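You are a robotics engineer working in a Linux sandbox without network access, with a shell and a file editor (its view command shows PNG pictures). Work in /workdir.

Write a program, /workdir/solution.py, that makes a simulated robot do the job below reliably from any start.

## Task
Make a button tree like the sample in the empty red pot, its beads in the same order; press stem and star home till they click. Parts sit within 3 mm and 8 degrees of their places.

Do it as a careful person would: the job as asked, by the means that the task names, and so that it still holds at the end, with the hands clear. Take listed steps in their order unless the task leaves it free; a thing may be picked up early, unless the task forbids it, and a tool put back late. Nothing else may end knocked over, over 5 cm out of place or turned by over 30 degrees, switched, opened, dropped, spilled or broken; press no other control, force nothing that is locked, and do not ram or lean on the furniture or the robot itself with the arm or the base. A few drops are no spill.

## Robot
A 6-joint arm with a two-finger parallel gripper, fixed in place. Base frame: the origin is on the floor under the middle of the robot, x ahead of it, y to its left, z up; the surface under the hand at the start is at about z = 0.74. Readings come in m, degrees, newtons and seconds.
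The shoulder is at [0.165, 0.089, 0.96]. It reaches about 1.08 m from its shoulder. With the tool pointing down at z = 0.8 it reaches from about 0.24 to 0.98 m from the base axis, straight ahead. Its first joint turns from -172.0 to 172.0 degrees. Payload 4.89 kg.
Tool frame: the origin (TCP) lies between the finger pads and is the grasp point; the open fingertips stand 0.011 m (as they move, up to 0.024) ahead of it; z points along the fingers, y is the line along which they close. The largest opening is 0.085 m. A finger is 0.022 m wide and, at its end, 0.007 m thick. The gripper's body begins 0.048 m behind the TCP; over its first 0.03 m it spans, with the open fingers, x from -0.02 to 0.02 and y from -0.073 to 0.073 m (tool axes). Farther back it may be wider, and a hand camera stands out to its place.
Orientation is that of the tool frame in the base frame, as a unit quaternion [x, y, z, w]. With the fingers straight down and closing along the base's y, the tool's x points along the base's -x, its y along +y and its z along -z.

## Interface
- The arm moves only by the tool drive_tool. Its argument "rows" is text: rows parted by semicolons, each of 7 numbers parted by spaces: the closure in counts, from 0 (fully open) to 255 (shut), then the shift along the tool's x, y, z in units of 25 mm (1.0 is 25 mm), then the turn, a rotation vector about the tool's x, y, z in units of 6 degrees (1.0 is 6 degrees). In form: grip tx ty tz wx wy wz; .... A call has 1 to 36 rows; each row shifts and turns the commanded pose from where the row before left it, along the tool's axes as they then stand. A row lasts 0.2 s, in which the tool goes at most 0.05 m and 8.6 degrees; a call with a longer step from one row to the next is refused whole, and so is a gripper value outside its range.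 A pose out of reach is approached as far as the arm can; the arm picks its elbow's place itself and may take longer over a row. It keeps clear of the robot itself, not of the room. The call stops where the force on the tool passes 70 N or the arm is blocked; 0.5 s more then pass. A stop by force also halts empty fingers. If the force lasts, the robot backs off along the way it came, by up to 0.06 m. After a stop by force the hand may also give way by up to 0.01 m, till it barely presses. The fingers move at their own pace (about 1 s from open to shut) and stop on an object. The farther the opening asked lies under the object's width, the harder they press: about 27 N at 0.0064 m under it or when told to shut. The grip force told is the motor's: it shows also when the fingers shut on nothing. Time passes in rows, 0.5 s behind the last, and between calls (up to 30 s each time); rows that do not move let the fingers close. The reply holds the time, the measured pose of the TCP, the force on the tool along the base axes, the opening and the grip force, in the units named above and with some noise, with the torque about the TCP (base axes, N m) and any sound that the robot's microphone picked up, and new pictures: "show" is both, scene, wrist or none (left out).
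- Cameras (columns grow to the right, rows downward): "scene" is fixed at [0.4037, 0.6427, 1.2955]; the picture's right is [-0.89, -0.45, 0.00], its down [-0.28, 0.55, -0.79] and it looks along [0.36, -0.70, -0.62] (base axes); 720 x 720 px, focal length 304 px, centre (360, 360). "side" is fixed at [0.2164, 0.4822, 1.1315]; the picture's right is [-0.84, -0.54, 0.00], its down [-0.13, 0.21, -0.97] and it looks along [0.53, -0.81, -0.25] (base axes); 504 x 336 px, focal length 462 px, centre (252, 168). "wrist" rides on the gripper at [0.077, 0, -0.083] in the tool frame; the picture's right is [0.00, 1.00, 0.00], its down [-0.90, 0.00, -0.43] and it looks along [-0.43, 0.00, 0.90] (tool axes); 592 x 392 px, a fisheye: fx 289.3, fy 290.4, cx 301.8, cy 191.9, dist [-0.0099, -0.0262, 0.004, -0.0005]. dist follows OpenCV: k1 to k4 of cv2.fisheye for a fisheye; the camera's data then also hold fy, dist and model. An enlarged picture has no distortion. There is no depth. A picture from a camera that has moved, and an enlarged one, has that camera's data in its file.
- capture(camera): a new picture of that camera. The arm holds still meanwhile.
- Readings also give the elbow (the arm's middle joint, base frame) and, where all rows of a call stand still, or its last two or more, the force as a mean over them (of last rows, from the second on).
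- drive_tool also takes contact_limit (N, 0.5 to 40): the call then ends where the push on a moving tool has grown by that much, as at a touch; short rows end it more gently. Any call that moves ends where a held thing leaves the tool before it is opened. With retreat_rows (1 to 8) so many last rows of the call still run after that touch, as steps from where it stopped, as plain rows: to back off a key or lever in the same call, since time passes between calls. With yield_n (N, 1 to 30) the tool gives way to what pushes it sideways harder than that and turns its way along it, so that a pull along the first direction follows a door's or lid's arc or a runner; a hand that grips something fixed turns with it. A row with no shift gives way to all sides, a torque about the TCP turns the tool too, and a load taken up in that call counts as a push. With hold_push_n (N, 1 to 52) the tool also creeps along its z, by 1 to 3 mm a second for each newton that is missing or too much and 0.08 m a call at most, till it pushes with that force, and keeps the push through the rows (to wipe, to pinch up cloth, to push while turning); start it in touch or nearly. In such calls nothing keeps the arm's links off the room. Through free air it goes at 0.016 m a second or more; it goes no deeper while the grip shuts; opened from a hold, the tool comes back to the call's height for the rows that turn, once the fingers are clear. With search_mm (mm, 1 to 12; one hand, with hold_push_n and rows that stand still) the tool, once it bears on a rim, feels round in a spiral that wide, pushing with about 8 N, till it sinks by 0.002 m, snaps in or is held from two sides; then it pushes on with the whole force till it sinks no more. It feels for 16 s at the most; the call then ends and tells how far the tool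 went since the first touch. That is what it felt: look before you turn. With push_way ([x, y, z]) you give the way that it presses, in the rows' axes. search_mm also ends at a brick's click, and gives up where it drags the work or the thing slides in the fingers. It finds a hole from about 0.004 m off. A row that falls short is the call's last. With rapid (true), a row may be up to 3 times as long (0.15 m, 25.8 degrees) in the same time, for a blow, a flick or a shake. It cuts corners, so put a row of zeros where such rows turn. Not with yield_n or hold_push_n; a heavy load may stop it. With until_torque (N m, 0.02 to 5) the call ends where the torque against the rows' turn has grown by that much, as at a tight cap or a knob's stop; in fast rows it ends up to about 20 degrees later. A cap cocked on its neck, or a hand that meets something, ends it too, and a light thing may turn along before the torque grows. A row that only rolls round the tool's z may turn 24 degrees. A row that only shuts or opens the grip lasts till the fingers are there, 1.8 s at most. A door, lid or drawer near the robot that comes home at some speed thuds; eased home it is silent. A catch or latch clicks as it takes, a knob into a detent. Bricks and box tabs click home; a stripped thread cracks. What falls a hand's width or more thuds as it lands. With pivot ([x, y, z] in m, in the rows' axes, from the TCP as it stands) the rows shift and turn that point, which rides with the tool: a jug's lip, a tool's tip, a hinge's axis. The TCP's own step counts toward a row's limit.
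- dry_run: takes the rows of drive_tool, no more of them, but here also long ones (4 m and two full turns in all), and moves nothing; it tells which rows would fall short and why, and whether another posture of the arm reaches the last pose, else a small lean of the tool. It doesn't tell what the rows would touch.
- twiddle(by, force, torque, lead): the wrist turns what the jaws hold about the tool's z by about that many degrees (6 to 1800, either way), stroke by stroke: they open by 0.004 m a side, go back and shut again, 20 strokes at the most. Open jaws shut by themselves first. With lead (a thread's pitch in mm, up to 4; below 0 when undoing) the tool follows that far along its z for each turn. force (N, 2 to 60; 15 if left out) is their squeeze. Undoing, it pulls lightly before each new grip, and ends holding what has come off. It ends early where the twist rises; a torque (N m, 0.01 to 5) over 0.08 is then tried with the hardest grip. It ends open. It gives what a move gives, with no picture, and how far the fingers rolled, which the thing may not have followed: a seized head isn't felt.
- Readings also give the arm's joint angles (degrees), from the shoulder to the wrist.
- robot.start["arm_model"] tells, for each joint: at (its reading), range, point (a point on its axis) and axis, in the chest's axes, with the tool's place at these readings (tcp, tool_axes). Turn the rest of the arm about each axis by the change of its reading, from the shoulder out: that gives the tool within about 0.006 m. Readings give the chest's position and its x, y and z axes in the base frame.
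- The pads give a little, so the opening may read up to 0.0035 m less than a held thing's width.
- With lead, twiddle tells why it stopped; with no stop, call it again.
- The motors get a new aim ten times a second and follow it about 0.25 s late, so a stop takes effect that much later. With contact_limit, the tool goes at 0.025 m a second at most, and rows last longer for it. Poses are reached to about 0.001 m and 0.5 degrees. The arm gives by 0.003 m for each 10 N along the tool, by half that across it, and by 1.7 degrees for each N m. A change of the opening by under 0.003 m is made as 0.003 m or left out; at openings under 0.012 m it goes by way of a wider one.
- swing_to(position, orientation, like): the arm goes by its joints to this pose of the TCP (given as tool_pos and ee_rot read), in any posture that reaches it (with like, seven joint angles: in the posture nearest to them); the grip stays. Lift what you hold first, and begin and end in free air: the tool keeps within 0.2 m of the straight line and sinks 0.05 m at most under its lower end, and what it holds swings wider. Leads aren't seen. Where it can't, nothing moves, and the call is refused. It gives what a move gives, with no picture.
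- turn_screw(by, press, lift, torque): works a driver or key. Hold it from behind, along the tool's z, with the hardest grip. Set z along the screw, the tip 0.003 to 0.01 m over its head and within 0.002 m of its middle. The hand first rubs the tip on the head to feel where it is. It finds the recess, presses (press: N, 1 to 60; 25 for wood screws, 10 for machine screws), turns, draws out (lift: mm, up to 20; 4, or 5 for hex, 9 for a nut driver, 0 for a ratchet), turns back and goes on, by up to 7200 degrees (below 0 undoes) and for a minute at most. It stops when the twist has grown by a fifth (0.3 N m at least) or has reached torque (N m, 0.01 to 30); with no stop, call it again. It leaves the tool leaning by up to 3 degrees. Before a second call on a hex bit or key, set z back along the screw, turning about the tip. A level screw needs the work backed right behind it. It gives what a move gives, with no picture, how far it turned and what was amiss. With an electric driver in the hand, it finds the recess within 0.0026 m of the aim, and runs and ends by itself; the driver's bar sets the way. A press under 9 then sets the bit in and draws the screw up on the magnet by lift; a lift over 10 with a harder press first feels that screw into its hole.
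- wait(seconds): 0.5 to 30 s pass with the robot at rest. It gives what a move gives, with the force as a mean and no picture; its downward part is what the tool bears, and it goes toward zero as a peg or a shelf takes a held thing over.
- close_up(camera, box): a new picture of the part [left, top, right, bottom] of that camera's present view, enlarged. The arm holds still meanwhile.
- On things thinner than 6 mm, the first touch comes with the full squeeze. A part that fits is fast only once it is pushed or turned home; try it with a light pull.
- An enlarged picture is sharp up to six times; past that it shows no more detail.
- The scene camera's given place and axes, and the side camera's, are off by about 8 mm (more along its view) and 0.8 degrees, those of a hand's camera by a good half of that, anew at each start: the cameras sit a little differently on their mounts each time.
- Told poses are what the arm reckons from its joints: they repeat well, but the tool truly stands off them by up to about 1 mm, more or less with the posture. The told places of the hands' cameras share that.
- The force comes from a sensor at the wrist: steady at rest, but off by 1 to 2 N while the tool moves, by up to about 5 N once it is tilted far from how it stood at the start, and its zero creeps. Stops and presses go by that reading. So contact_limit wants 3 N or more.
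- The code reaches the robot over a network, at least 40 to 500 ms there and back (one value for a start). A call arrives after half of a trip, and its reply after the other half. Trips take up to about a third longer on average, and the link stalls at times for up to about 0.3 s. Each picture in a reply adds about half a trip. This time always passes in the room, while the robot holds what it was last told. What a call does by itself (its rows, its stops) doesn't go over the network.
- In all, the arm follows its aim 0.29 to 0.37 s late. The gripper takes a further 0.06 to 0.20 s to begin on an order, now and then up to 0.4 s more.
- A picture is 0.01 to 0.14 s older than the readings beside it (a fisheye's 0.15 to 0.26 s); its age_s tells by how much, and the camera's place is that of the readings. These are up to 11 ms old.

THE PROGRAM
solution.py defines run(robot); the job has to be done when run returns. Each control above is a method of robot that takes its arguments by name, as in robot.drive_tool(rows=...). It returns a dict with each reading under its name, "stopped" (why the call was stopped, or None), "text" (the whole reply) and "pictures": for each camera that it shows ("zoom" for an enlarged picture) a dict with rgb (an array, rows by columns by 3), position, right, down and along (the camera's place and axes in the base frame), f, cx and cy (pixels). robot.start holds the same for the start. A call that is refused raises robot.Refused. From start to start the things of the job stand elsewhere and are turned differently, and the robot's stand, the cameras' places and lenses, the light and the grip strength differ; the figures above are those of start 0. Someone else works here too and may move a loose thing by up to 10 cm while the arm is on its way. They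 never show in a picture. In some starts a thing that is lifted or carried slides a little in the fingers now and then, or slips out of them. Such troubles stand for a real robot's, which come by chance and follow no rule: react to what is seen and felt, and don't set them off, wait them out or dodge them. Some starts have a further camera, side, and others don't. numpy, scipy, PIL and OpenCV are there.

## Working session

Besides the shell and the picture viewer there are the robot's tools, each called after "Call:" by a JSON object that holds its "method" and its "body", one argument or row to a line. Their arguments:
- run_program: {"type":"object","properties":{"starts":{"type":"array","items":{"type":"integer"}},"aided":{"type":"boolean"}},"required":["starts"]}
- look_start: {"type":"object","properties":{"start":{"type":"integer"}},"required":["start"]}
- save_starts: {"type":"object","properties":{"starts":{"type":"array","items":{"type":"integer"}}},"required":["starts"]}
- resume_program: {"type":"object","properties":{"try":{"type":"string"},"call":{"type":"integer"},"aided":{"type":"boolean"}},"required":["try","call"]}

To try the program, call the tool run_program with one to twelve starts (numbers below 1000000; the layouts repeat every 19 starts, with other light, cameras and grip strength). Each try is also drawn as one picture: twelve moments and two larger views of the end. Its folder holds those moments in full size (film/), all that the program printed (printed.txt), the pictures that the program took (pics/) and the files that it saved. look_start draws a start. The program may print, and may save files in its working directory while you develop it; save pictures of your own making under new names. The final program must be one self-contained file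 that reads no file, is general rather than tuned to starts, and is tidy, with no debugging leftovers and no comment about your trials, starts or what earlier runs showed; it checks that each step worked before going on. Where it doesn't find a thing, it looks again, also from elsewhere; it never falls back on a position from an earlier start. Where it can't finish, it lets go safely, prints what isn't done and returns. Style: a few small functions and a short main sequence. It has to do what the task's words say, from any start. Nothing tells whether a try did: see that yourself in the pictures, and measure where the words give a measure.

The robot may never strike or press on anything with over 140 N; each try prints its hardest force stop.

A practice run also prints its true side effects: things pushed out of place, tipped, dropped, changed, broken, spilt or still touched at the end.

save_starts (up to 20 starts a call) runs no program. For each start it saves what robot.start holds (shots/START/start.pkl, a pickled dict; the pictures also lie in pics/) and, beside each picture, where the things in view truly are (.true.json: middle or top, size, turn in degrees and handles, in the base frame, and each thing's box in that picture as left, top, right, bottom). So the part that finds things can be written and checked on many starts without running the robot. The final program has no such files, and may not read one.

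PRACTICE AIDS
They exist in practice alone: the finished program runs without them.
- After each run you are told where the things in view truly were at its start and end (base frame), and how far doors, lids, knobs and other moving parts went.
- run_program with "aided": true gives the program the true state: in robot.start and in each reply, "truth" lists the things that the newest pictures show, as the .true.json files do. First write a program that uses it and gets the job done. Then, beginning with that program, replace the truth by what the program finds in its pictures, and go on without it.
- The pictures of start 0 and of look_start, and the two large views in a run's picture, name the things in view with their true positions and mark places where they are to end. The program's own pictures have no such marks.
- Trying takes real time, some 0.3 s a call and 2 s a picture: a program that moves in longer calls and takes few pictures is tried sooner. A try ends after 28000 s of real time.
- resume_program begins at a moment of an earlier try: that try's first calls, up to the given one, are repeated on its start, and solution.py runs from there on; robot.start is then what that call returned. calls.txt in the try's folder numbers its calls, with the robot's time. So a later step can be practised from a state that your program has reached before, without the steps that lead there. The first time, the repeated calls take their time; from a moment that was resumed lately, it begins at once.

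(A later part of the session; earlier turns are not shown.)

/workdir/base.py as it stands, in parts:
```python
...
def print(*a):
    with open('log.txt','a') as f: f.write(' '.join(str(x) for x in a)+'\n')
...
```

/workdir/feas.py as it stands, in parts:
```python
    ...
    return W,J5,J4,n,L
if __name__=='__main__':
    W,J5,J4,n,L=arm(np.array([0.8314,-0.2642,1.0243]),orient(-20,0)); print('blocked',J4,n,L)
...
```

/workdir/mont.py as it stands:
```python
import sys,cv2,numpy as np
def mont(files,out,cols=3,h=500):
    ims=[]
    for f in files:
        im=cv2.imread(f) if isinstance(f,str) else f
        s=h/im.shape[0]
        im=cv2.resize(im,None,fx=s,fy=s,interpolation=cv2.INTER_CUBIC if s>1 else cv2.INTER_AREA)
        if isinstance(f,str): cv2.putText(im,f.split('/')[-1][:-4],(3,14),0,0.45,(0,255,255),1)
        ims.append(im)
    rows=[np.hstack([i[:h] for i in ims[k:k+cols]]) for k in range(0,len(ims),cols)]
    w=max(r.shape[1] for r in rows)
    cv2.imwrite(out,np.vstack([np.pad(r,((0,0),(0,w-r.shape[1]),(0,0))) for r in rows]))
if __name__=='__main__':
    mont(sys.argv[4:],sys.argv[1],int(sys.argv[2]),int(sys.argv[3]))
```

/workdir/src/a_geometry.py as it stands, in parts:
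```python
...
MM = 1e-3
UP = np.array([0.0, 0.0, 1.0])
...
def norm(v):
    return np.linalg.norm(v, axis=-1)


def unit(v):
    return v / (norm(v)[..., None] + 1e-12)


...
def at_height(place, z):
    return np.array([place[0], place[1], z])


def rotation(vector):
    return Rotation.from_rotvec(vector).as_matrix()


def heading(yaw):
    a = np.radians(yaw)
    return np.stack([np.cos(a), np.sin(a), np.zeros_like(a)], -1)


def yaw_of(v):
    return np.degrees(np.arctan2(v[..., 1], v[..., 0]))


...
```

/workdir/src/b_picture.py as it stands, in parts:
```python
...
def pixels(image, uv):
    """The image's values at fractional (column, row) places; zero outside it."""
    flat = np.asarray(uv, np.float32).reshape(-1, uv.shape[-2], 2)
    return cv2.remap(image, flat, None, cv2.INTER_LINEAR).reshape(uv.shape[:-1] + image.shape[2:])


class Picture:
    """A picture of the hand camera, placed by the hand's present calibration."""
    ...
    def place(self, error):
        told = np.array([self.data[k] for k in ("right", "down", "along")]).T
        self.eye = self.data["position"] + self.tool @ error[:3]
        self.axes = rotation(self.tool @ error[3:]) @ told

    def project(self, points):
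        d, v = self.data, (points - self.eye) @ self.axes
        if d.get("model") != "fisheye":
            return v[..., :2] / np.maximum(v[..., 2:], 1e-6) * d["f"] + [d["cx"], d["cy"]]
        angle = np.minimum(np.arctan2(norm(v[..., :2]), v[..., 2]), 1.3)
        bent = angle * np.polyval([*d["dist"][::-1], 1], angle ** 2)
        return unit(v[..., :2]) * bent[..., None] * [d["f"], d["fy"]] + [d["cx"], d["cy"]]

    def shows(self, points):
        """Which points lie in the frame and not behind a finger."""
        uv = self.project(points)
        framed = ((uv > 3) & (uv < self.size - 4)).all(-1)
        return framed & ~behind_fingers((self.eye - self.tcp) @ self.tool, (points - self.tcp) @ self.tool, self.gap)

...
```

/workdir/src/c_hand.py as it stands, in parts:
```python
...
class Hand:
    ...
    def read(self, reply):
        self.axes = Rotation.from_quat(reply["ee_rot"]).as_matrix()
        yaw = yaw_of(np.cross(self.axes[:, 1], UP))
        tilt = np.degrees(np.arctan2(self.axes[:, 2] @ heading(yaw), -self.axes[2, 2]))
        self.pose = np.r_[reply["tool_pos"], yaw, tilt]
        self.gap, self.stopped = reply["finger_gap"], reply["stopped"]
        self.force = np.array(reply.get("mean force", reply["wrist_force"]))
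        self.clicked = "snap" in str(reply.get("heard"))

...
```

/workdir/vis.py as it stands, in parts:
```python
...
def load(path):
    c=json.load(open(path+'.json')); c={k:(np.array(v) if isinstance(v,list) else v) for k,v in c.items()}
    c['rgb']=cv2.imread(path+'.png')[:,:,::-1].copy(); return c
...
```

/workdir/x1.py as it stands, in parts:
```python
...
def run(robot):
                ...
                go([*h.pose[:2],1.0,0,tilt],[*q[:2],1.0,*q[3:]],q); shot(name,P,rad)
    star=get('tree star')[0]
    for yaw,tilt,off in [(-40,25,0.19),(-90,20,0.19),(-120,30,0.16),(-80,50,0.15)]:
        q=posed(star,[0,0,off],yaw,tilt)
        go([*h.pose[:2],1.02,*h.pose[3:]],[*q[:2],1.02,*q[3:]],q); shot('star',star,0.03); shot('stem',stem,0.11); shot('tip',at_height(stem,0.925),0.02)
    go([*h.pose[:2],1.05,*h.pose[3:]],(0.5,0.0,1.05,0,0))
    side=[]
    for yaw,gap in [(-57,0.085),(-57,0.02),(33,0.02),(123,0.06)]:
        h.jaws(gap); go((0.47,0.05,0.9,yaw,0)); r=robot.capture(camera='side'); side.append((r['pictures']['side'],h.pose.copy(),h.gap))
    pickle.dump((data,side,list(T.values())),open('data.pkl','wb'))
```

View /workdir/v/a.png

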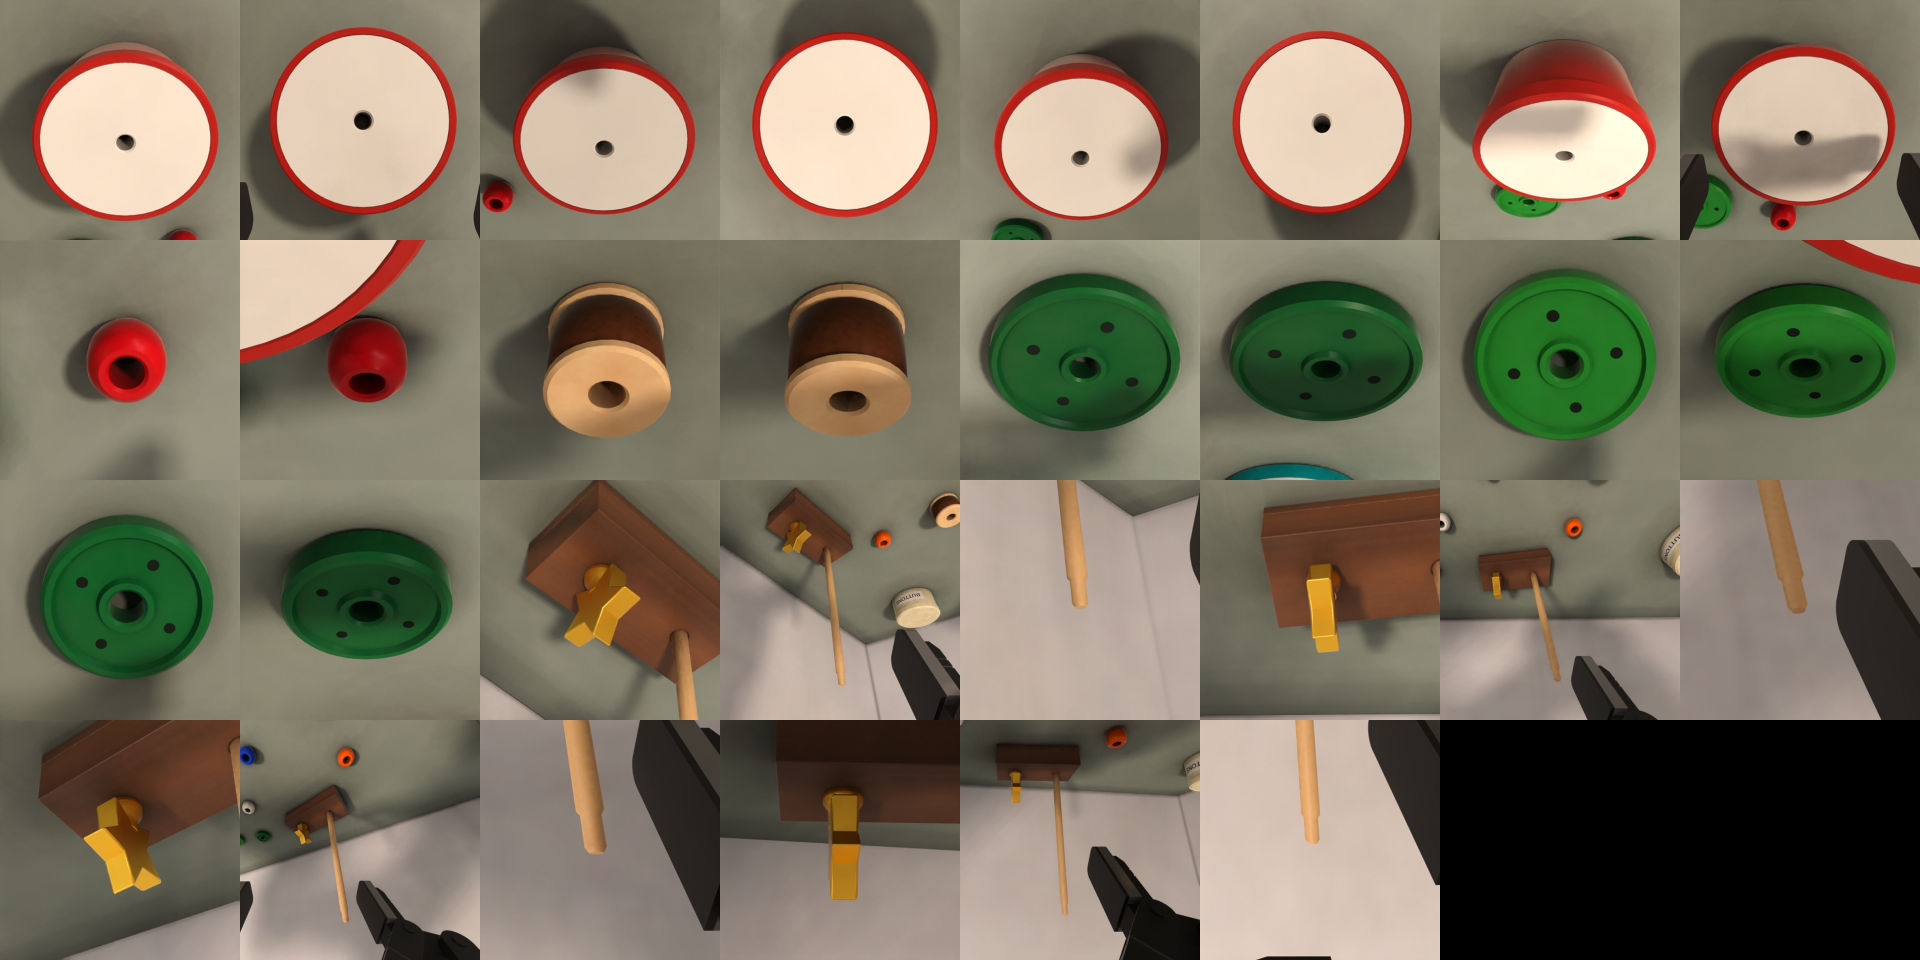

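View /workdir/v/b.png

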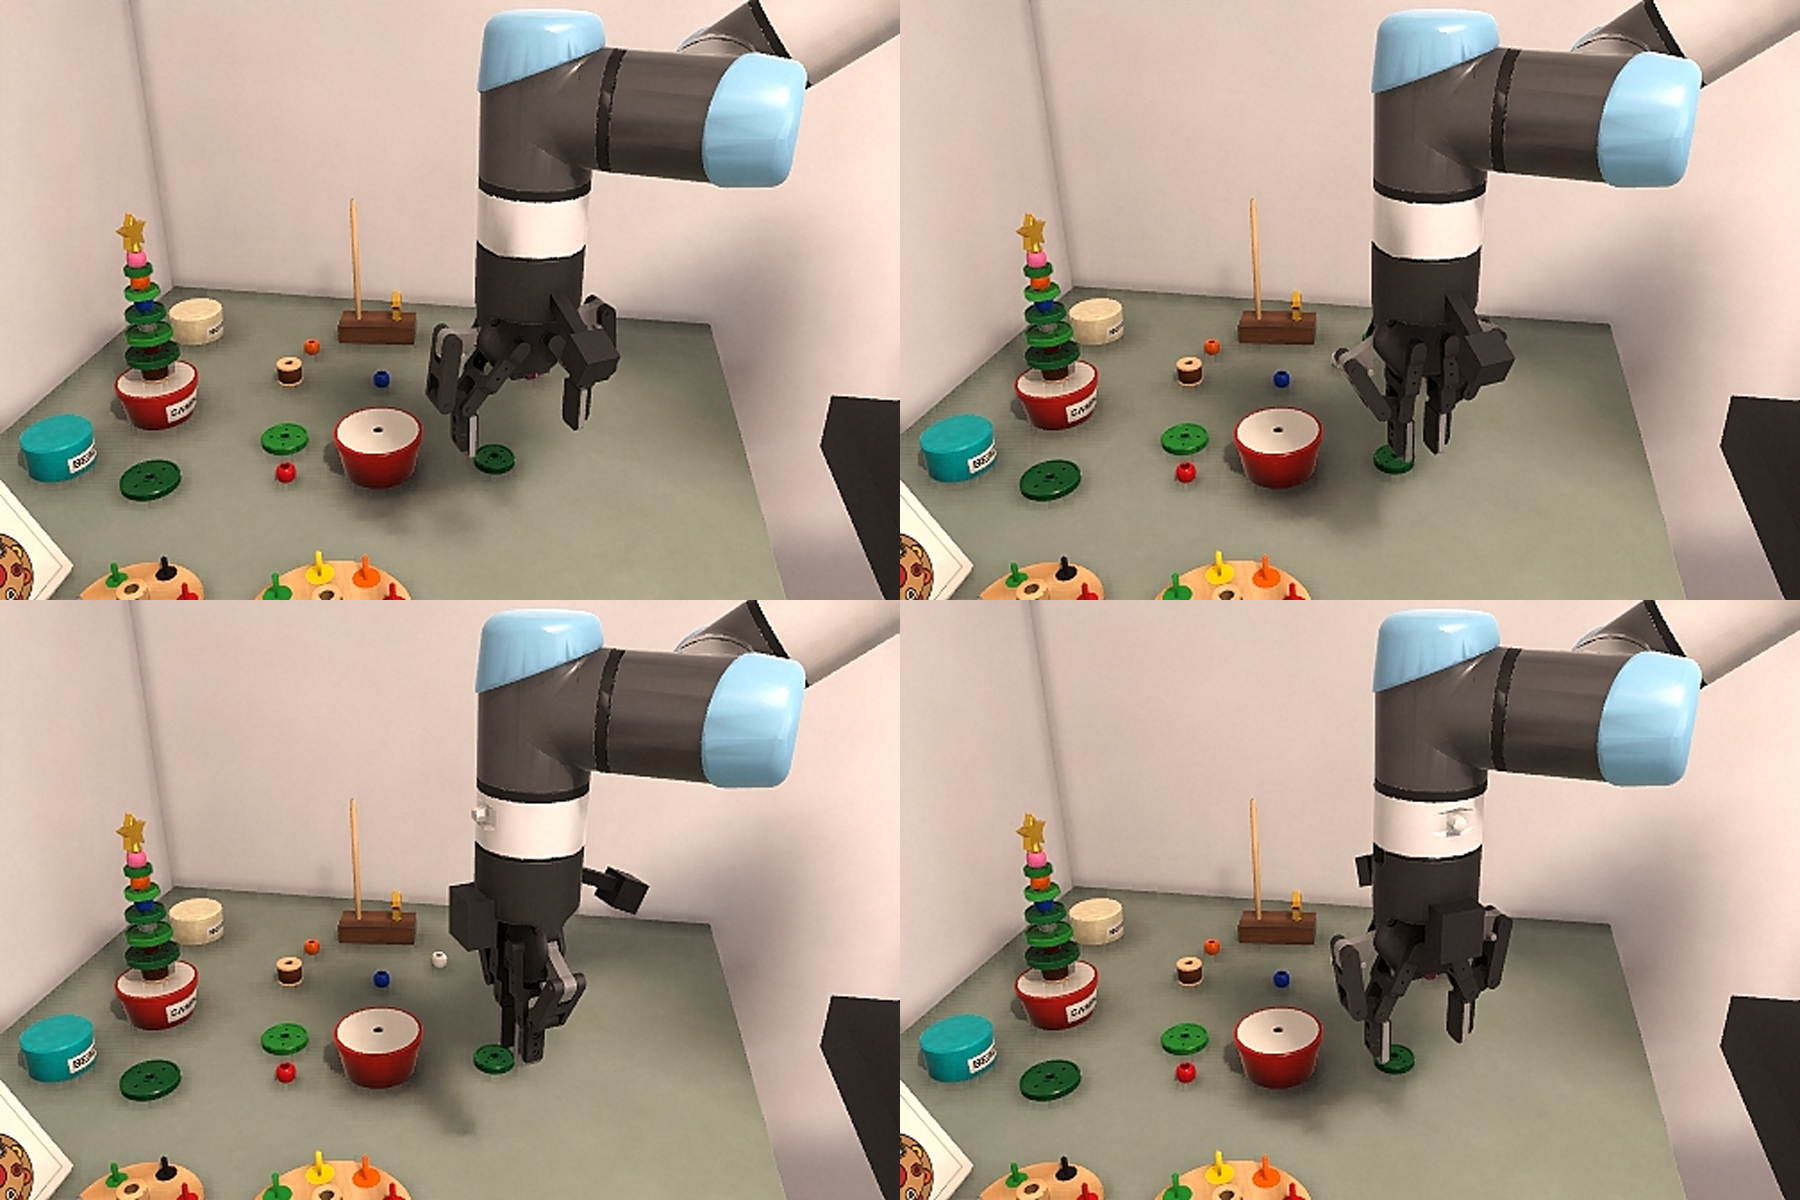

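```bash
cd /workdir && cat > src/d_shapes.py <<'E'
# ---------------------------------------------------------------- shapes and their fit to a picture

class Shape:
    """A turned part, given by its (radius, height) outline in mm about its middle.

    `plate` adds a flat piece: its (x, height) outline and half its thickness along y.
    """

    def __init__(self, outline, plate=None, half_thick=0):
        self.outline, self.half_thick = np.array(outline, float) * MM, half_thick * MM
        self.plate = None if plate is None else np.array(plate) * MM
        self.radius, self.half = self.outline.max(0)
        way = unit(np.diff(self.outline, axis=0))
        creases = [self.ring(*corner) for corner, a, b in zip(self.outline[1:], way, way[1:])
                   if a @ b < 0.9 and corner[0] > 0]
        self.flank = np.array([[*spot, w[1], -w[0]] for a, b, w in zip(self.outline, self.outline[1:], way)
                               for spot in np.linspace(a, b, min(int(norm(b - a) / 4e-4), 120) + 2)[1:-1]
                               if w[1] > 0.2])
        self.sections = [self.section(self.outline)]
        if plate is not None:
            creases += self.plate_edges()
            self.sections.append(self.section(self.plate))
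            self.radius, self.half = self.plate.max(0)
        self.points, self.tangents = (np.vstack(column) for column in zip(*creases))

    @staticmethod
    def ring(radius, height):
        out = heading(np.linspace(0, 360, int(20 + radius / 2e-4), endpoint=False))
        return radius * out + height * UP, np.cross(UP, out)

    def plate_edges(self):
        corners, side = np.insert(self.plate, 1, 0, axis=1), np.array([0, self.half_thick, 0])
        lines = [(a + s, b + s) for a, b in zip(corners, np.roll(corners, 1, 0)) for s in (side, -side)]
        lines += [(a - side, a + side) for a in corners]
        return [(np.linspace(a, b, 18)[1:-1], np.tile(unit(b - a), (16, 1))) for a, b in lines]

    @staticmethod
    def section(outline):
        cells = np.zeros((2001, 1001), np.uint8)
        cv2.fillPoly(cells, [np.round(outline / 1e-4 + [500, 1000]).astype(np.int32)], 1)
        return cv2.erode(cells, np.ones((5, 5), np.uint8)) > 0

    def contains(self, points):
        row = np.clip(points[..., 2] / 1e-4 + 1000.5, 0, 2000).astype(int)
        across = np.maximum(norm(points[..., :2]), 4e-4), points[..., 0]
        inside = [cells[row, np.clip(a / 1e-4 + 500.5, 0, 1000).astype(int)] for cells, a in zip(self.sections, across)]
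        return inside[0] | inside[-1] & (abs(points[..., 1]) < self.half_thick - 2e-4)

    def hides(self, points, eye):
        return self.contains(points[:, None] + unit(eye - points)[:, None] * np.geomspace(4e-4, 0.09, 60)[:, None]).any(1)

    def edges(self, eye):
        """Points and tangents of the creases and contours that show from the eye."""
        radius, height, out, up = self.flank.T
        cosine = (radius - up * (eye[2] - height) / out) / (norm(eye[:2]) + 1e-9)
        radius, height, out, up = self.flank[abs(cosine) < 1].T[..., None]
        points, tangents = [self.points], [self.tangents]
        for side in (-1, 1):
            way = heading(yaw_of(eye) + side * np.degrees(np.arccos(cosine[abs(cosine) < 1])))
            points.append(way * radius + UP * height)
            tangents.append(unit(np.cross(way * out + UP * up, eye - points[-1])))
        points, tangents = np.vstack(points), np.vstack(tangents)
        seen = ~self.hides(points, eye)
        return points[seen], tangents[seen]


def slides(*ways):
    return [[*way, 0, 0, 0] for way in ways]


def turns(*axes):
    return [[0, 0, 0, *axis] for axis in axes]


def fit(picture, shape, place, axes, freedom, keep=None):
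    """Lays the shape's edges on the picture's: returns its place, its axes and the share that matches.

    `freedom` lists the ways it may be off (`slides` and `turns`), each as long as is likely.
    `keep` tells which points (base frame) to use.
    """
    freedom, random, edges = np.array(freedom, float), np.random.default_rng(0), picture.edges()
    best, spread = np.zeros(len(freedom)), np.eye(len(freedom))

    def moved(amounts):
        change = amounts @ freedom
        return place + change[..., :3], rotation(change[..., 3:]) @ axes

    for blur, count, rounds in ((7, 1500, 2), (3.5, 400, 3), (1.8, 250, 3), (1.2, 150, 3)):
        field = cv2.GaussianBlur(edges, (0, 0), blur) * blur * 2.5
        middle, frame = moved(best)
        points, tangents = shape.edges((picture.eye - middle) @ frame)
        world = middle + points @ frame.T
        used = np.flatnonzero(picture.shows(world) & (keep(world) if keep else True))
        if len(used) < 30:
            return place, axes, 0.0
        used = random.permutation(used)[:500]
        du, dv = unit(picture.project(world[used] + 1e-4 * tangents[used] @ frame.T) - picture.project(world[used])).T
        doubled = np.stack([dv ** 2 - du ** 2, -2 * du * dv], -1)
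        for _ in range(rounds):
            tries = np.vstack([best, random.multivariate_normal(best, spread, count)])
            middles, frames = moved(tries)
            uv = picture.project(middles[:, None] + points[used] @ frames.transpose(0, 2, 1))
            match = (pixels(field, uv) * doubled).sum(-1).mean(-1)
            elite = np.argsort(0.004 * (tries ** 2).sum(1) - match)[:max(12, count // 40)]
            best, scatter = tries[elite[0]], tries[elite] - tries[elite[0]]
            spread = 1.5 * scatter.T @ scatter / len(elite) + 1e-6 * np.eye(len(best))
    return *moved(best), match[elite[0]]


E
cat > dev.py <<'E'
import pickle,glob,types,json
src=''.join(open(f).read() for f in sorted(glob.glob('/workdir/src/[a-z]_*.py')))
exec(src)
from mont import mont
np.set_printoptions(precision=4,suppress=True,linewidth=170)
I3=np.eye(3)
def mkpic(d,err=np.zeros(6)):
    h=types.SimpleNamespace(gap=d['gap'],pose=np.r_[d['tcp'],0,0],axes=d['tool'],camera_error=np.array(err))
    return Picture(d['data'],h)
def from_reply(r,err=np.zeros(6)):
    return mkpic(dict(gap=r['finger_gap'],tcp=np.array(r['tool_pos']),tool=Rotation.from_quat(r['ee_rot']).as_matrix(),data=list(r['pictures'].values())[0]),err)
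def draw(pic,shape,p,R,scale=1,im=None,keep=None):
    if im is None: im=cv2.resize(pic.rgb[:,:,::-1],None,fx=scale,fy=scale,interpolation=cv2.INTER_CUBIC)
    pts,_=shape.edges((pic.eye-p)@R); P=p+pts@R.T
    P=P[pic.shows(P)&(keep(P) if keep else True)]
    for u,v in (pic.project(P)+0.5)*scale-0.5: cv2.circle(im,(int(u*16),int(v*16)),12,(255,255,0),-1,cv2.LINE_AA,4)
    return im
def rect(pic,o,ex,ey,nx,ny,res=1e-4,grid=5):
    a,b=np.meshgrid(np.arange(-nx,nx+res/2,res),np.arange(ny,-ny-res/2,-res))
    im=pixels(pic.rgb,pic.project(o+a[...,None]*ex+b[...,None]*ey))[:,:,::-1].copy()
    for k in range(-100,101):
        u=int(round((k*1e-3+nx)/res)); v=int(round((ny-k*1e-3)/res)); L=12 if k%5==0 else 5
        cv2.line(im,(u,0),(u,L),(255,255,0)); cv2.line(im,(0,v),(L,v),(255,255,0))
        if k%grid==0:
            cv2.putText(im,str(k),(u-6,24),0,0.35,(255,255,0)); cv2.putText(im,str(k),(14,v+4),0,0.35,(255,255,0))
            for j in range(-100,101,grid): cv2.circle(im,(u,int(round((ny-j*1e-3)/res))),1,(255,255,0),-1)
    return im
E
cat > t4.py <<'E'
from dev import *
data,side,T=pickle.load(open('runs/008_start14/data.pkl','rb'))
POT=Shape([(0,-23),(35,-23),(42,13),(44.5,13),(44.5,23),(41,23),(41,22.9),(5.2,22.9),(4.2,22),(4.2,-1),(0,-1)])
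pics=[mkpic(d) for d in data[:8]]; P=data[0]['P']; seen=[]; ims=[]
for p in pics:
    q,_,s=fit(p,POT,P,I3,slides(*I3*0.005)); seen.append((q-p.eye)@p.axes); print((q-P)*1e3,s); ims.append(draw(p,POT,q,I3))
def res(x):
    out=[]
    for p,c in zip(pics,seen):
        p.place(x[:6]); v=(x[6:9]-p.eye)@p.axes; out+=list((v-c*(1+x[9]))/[0.3e-3,0.3e-3,0.6e-3])
    return np.r_[out,x[:3]/5e-3,x[3:6]/0.01,(x[8]-0.763)/0.002,x[9]/0.01]
r=least_squares(res,np.r_[np.zeros(6),P,0]); print(r.x[:3]*1e3,np.degrees(r.x[3:6]),(r.x[6:9]-P)*1e3,r.x[9]); print(r.fun[:24].reshape(-1,3).round(1))
print(np.sqrt(np.diag(np.linalg.inv(r.jac.T@r.jac)))*1e3)
np.save('v/err14.npy',r.x[:9])
mont(ims,'v/a.png',4,480)
E
python3 t4.py
```

```text
[ 0.4801  2.0602 -0.7058] 0.7066231257839825
[-0.0307  1.4326  0.3845] 0.9703479440954443
[-1.679  -0.7173 -0.2955] 0.7089931537242108
[-2.0512 -2.9368 -0.6476] 0.9028102790547438
[ 2.2428 -1.7222 -0.5241] 0.7014637862949352
[ 1.9145  0.6665 -0.8943] 0.8851350007499298
[ 0.3165  1.7672 -0.6421] 0.5950227021367295
[-1.131   0.5798  0.1869] 0.7411681726187503
[-1.6089 -1.1558  1.5624] [0.1198 0.1603 0.4871] [ 0.3216 -0.7709 -0.4094] -0.008384487329140915
[[ 0.5  0.3  0.6]
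 [-0.4  0.   0.2]
 [ 0.8  0.1  0.1]
 [-0.6 -0.7  0.1]
 [-0.3 -0.1  0.3]
 [ 0.2  0.6 -0.5]
 [-0.6 -0.  -0.7]
 [ 0.5 -0.2 -0.2]]
[0.4452 0.4531 0.6758 2.6514 1.8034 3.6155 0.1431 0.1278 0.3618 2.6525]
```

View /workdir/v/a.png

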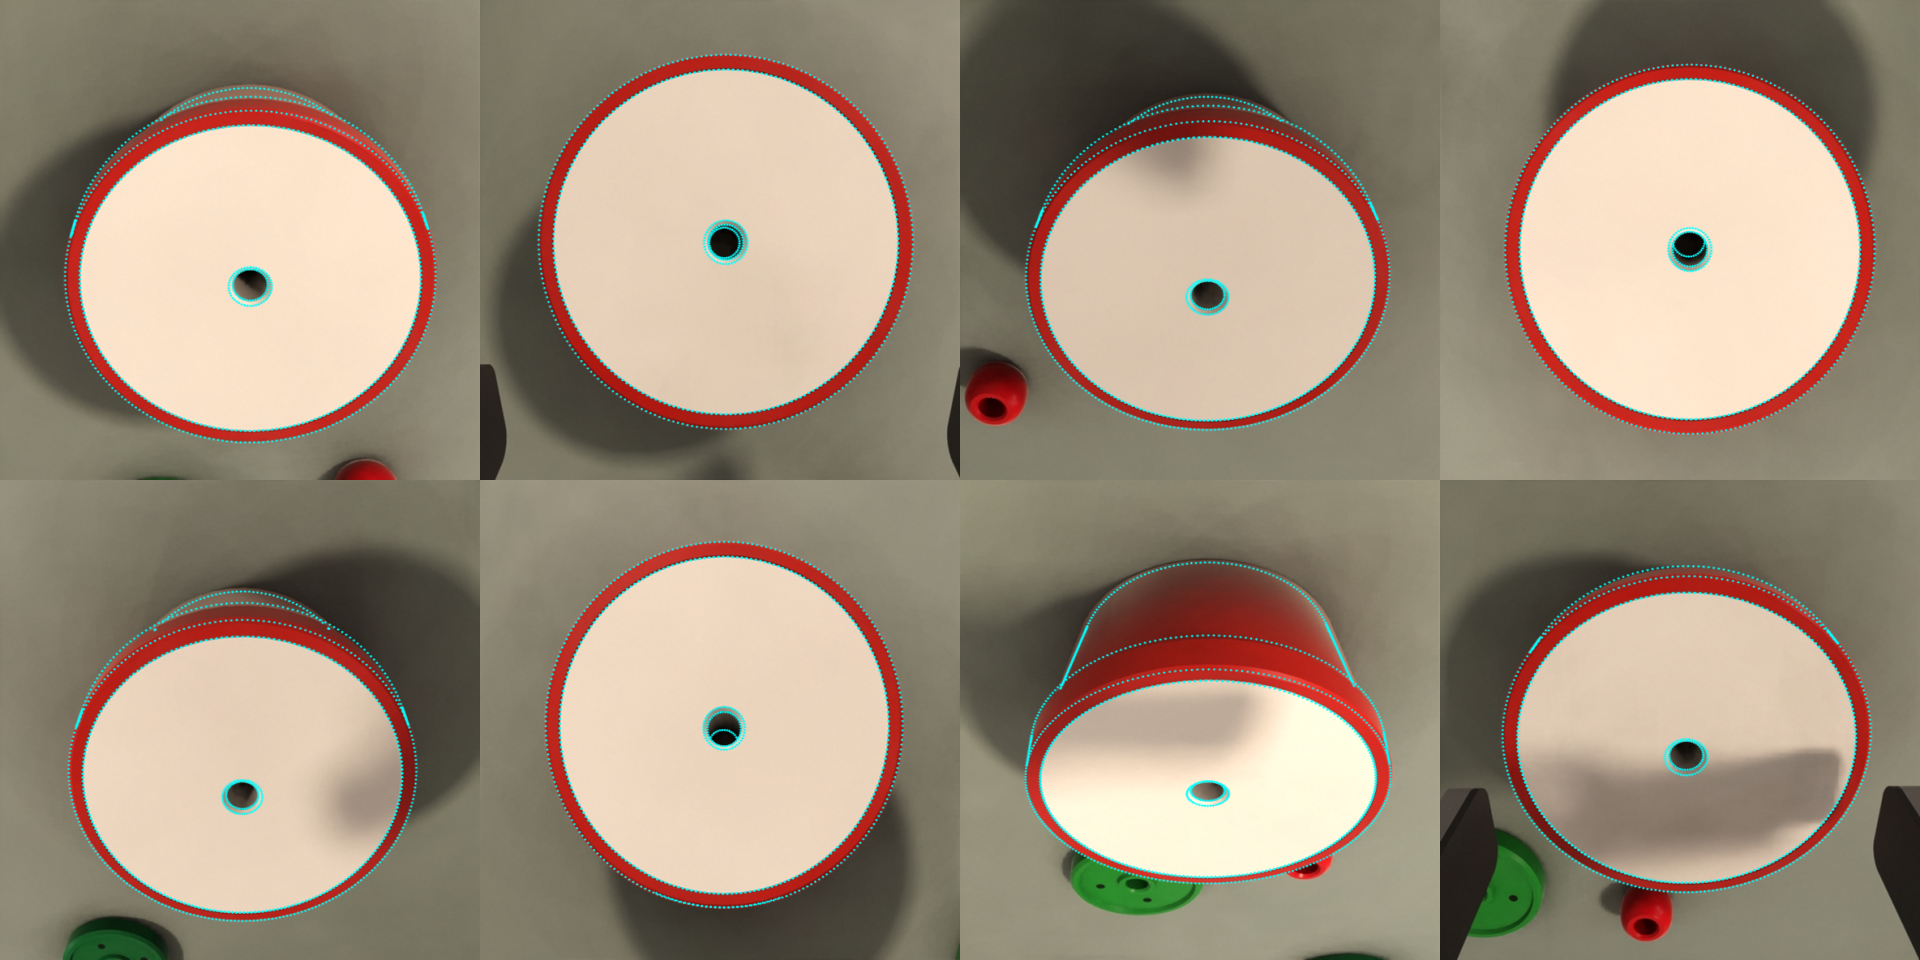

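```bash
cd /workdir && cat > t5.py <<'E'
from dev import *
from scipy.optimize import minimize
data,side,T=pickle.load(open('runs/008_start14/data.pkl','rb'))
x=np.load('v/err14.npy'); pics=[mkpic(d,x[:6]) for d in data]
def score(idx,shape,P,R=I3,blur=1.5,keep=None):
    tot=0
    for i in idx:
        pic=pics[i]
        key=(i,blur)
        if key not in F: F[key]=cv2.GaussianBlur(pic.edges(),(0,0),blur)*blur*2.5
        pts,tan=shape.edges((pic.eye-P)@R); w=P+pts@R.T; ok=pic.shows(w)&(keep(w) if keep else True); w,tan=w[ok],tan[ok]@R.T
        du,dv=unit(pic.project(w+1e-4*tan)-pic.project(w)).T
        tot+=(pixels(F[key],pic.project(w)[None])[0]*np.stack([dv**2-du**2,-2*du*dv],-1)).sum(-1).mean()
    return tot/len(idx)
F={}
def opt(idx,make,p0,P,yaw=None,blurs=(3,1.5),step=0.4,keep=None):
    v=np.r_[p0,0,0,0,0].astype(float); n=len(p0)
    def pose(v): return P+v[n:n+3]*1e-3,(I3 if yaw is None else rotation(UP*np.radians(yaw+v[-1])))
    for b in blurs:
        f=lambda v:-score(idx,make(*v[:n]),*pose(v),b,keep)+0.0005*((v[:n]-p0)**2).sum()+0.002*v[n+2]**2
        v=minimize(f,v,method='Nelder-Mead',options=dict(initial_simplex=np.vstack([v,v+np.eye(len(v))*step]),maxfev=500,adaptive=True)).x
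    print(v.round(2),score(idx,make(*v[:n]),*pose(v),1.2,keep))
    return [draw(pics[i],make(*v[:n]),*pose(v),keep=keep) for i in idx]
if __name__=='__main__':
    ims=[]
    def bead(R,e,c,h,d):
        return Shape([(h,d-8),(c,-8)]+[(R-(R-e)*(z/8)**2,z) for z in np.linspace(-8,8,9)]+[(c,8),(h,8-d),(h,d-8),(c,-8)])
    ims+=opt([8,9],bead,[9.5,6.7,5.3,4.4,1],data[8]['P'],blurs=(6,3,1.5))
    def reel(R,ch,fl,b,c,h,d):
        half=[(h,13-d),(c,13),(R-ch,13),(R,13-ch),(R,13-fl),(b,13-fl)]
        return Shape([(r,-z) for r,z in half]+half[::-1]+[(h,d-13),(c,-13)])
    ims+=opt([10,11],reel,[15,1,3,14,5.5,4.5,1],data[10]['P'],blurs=(6,3,1.5))
    for i,D in ((12,58),(14,50),(16,43)):
        def button(R,ch,rim,dep,hub,c,h,d):
            return Shape([(h,d-4.5),(c,-4.5),(R-ch,-4.5),(R,ch-4.5),(R,4.5-ch),(R-ch,4.5),(R-rim,4.5),(R-rim,4.5-dep),(hub,4.5-dep),(hub,4.5),(c,4.5),(h,4.5-d),(h,d-4.5),(c,-4.5)])
        ims+=opt([i,i+1],button,[D/2,1,3,1.5,7.2,5.4,4.5,1],at_height(data[i]['P'],0.7445))[:1 if i>12 else 2]
    mont(ims,'v/a.png',4,490)
E
time python3 t5.py
```

```text
[10.19  6.8   5.24  4.4   0.8   0.35 -0.84 -0.24  1.01] 0.7155089299972724
[15.02  0.97  3.05 14.48  5.21  4.72  1.14  0.43 -0.42 -0.39  0.85] 0.5663214173667095
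[29.04  1.22  2.87  2.7   6.8   5.23  4.43  0.8   1.22 -0.66 -0.68 -0.01] 0.7450849491173951
[24.99  1.21  2.85  3.2   6.81  5.26  4.43  0.77  0.3  -0.66 -0.45  0.23] 0.7732190567406698
[21.46  1.19  2.86  3.18  6.8   5.24  4.42  0.76  0.71 -0.53 -0.37 -0.15] 0.7804218639264323
real	0m49.381s
user	0m48.793s
sys	0m0.404s
```

View /workdir/v/a.png

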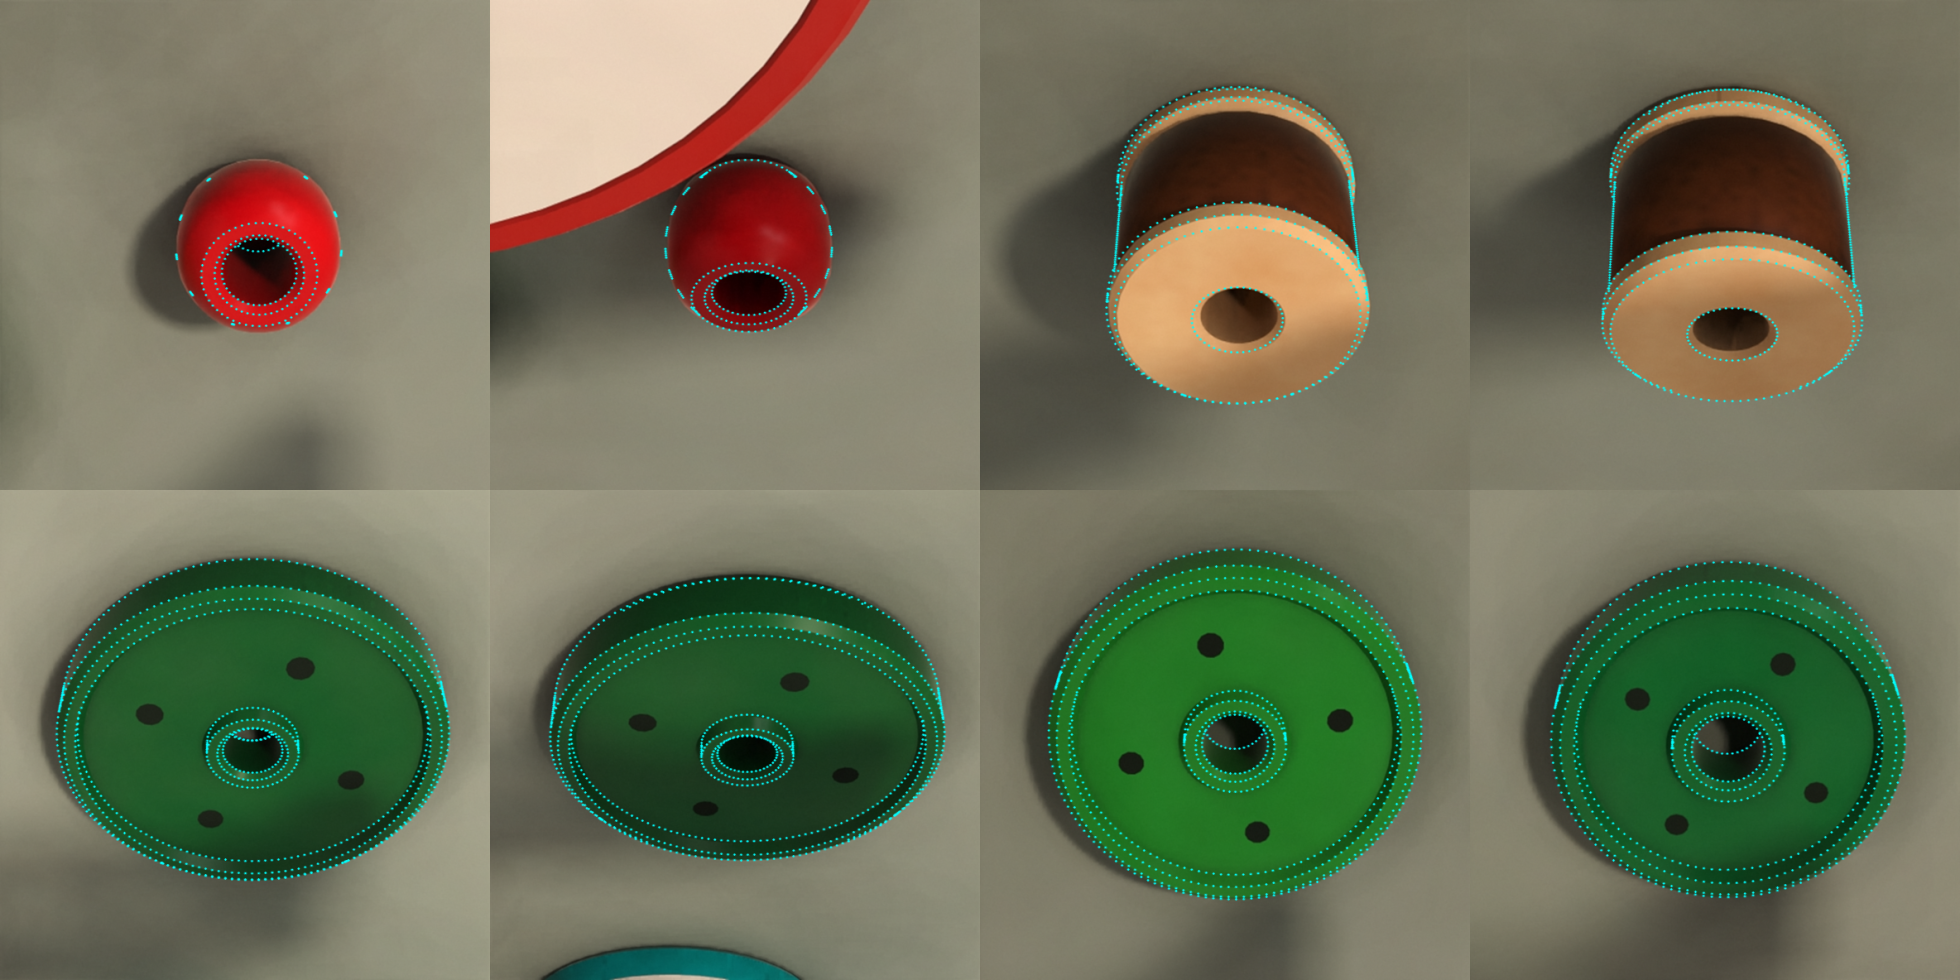

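```bash
cd /workdir && sed -i 's/min(int(norm(b - a) \/ 4e-4), 120) + 2)/min(int(norm(b - a) \/ 4e-4), 120) + 3)/' src/d_shapes.py && cat > t6.py <<'E'
from t5 import *
off=np.array([0.4,-0.6,-0.4])*1e-3
S=np.array([0.668,-0.385,0.7865])+off; ex=heading(-84.); ey=np.cross(UP,ex)
ims=[]
for i in (18,24):
    s=np.sign((pics[i].eye-S)@ey)
    ims.append(rect(pics[i],S+s*ey*0.005,ex,UP,0.025,0.028,res=1e-4))
ims.append(rect(pics[27],S,ey,UP,0.015,0.028))
tip=np.array([0.719,-0.38,0.922])+off
for i in (20,29):
    e=unit(np.cross(UP,pics[i].eye-tip)); ims.append(rect(pics[i],tip,e,UP,0.008,0.014,res=0.5e-4))
mont(ims,'v/a.png',5,561)
E
python3 t6.py
```

```text
(no output)
```

View /workdir/v/a.png

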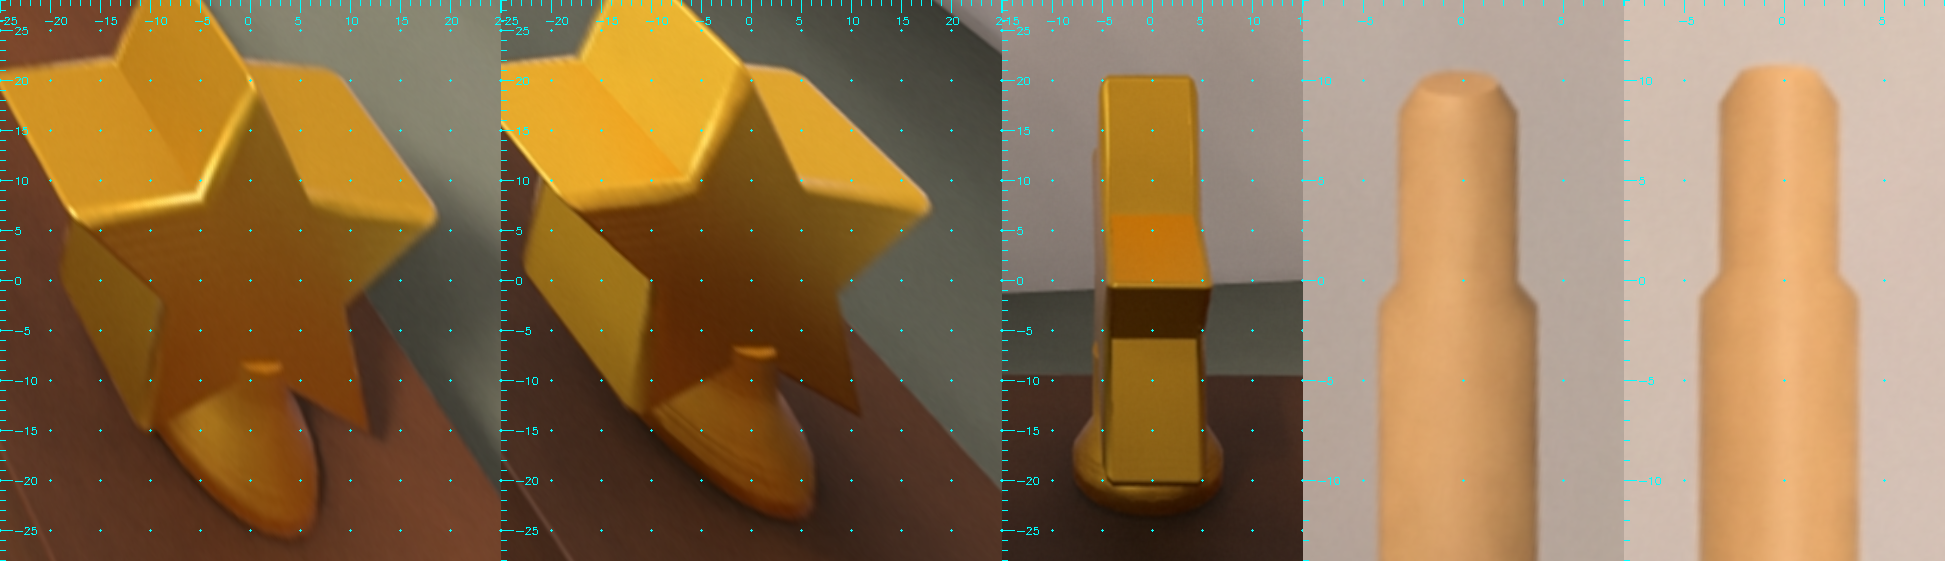

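```bash
cd /workdir && cat > t6.py <<'E'
from t5 import *
off=np.array([0.4,-0.6,-0.4])*1e-3
S=np.array([0.668,-0.385,0.7865])+off
def star(Ro,Ri,zc,t,r0,r1,z1,r2):
    pl=[((Ro,Ri)[k%2]*np.sin(k*np.pi/5),zc+(Ro,Ri)[k%2]*np.cos(k*np.pi/5)) for k in range(10)]
    return Shape([(0,-20.5),(r0,-20.5),(r0,z1),(r1,-13),(r2,-8),(0,-8)],pl,t)
ims=opt([18,21,24,27],star,[19.3,9.5,1.2,4.8,7.4,5.8,-18.5,5.4],S,yaw=-84,blurs=(4,1.5))
def stem(r1,r2,z1,z2,z3): return Shape([(0,-93),(3,-93),(4,-91.5),(4,z1),(r1,z2),(r1,z3),(r2,93),(0,93)])
ims+=opt([20,23,26,29],stem,[3,2.2,81.5,83,91.4],np.array([0.719,-0.38,0.839])+off,blurs=(6,2),step=0.3)[1:3]
def bead(R,e):
    return Shape([(4.4,-7.2),(5.2,-8)]+[(np.sqrt(R*R-(R*R-e*e)*(z/8)**2),z) for z in np.linspace(-8,8,41)]+[(5.2,8),(4.4,7.2),(4.4,-7.2),(5.2,-8)])
ims+=opt([8,9],bead,[10.3,6.7],data[8]['P']+off,blurs=(3,1.5))[:1]
def reel(R,ch,fl,b,zb,b2):
    half=[(4.4,12.2),(5.2,13),(R-ch,13),(R,13-ch),(R,13-fl),(b,zb),(b2,zb-2.5)]
    return Shape([(r,-z) for r,z in half]+half[::-1]+[(4.4,-12.2),(5.2,-13)])
ims+=opt([10,11],reel,[15,1,3,13.8,9.3,14.4],data[10]['P']+off,blurs=(3,1.5))[:1]
def pot(r0,r1,z1,R,ch,w,zw,c):
    return Shape([(0,-23),(r0,-23),(r1,z1),(R,z1),(R,23-ch),(R-ch,23),(w,23),(w,zw),(c,zw),(c-1,zw-1),(c-1,-1),(0,-1)])
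opt([0,2,4,6,7],pot,[35.5,42,13,44.3,0.8,40.7,22.8,5.2],data[0]['P']+off,blurs=(2,1.2))
mont(ims,'v/a.png',4,490)
E
time python3 t6.py
```

```text
[ 19.42   9.17   0.14   4.7    7.35   5.69 -17.83   5.29  -0.34  -0.7    0.4    0.38] 0.62669304971912
[ 2.98  2.04 81.12 83.29 91.06  0.2   0.2   0.04  0.52] 0.7938151684528123
[10.05  6.8  -0.03 -0.24  0.15  0.65] 0.6853941907966923
[15.01  0.99  3.06 13.63  9.09 14.41  0.11  0.22 -0.03  0.49] 0.6094657425988708
[35.73 41.89 14.93 44.37  0.87 40.66 22.94  5.15  0.02 -0.22 -0.12 -0.27] 0.8054319533016312
real	1m10.904s
user	1m10.579s
sys	0m0.497s
```

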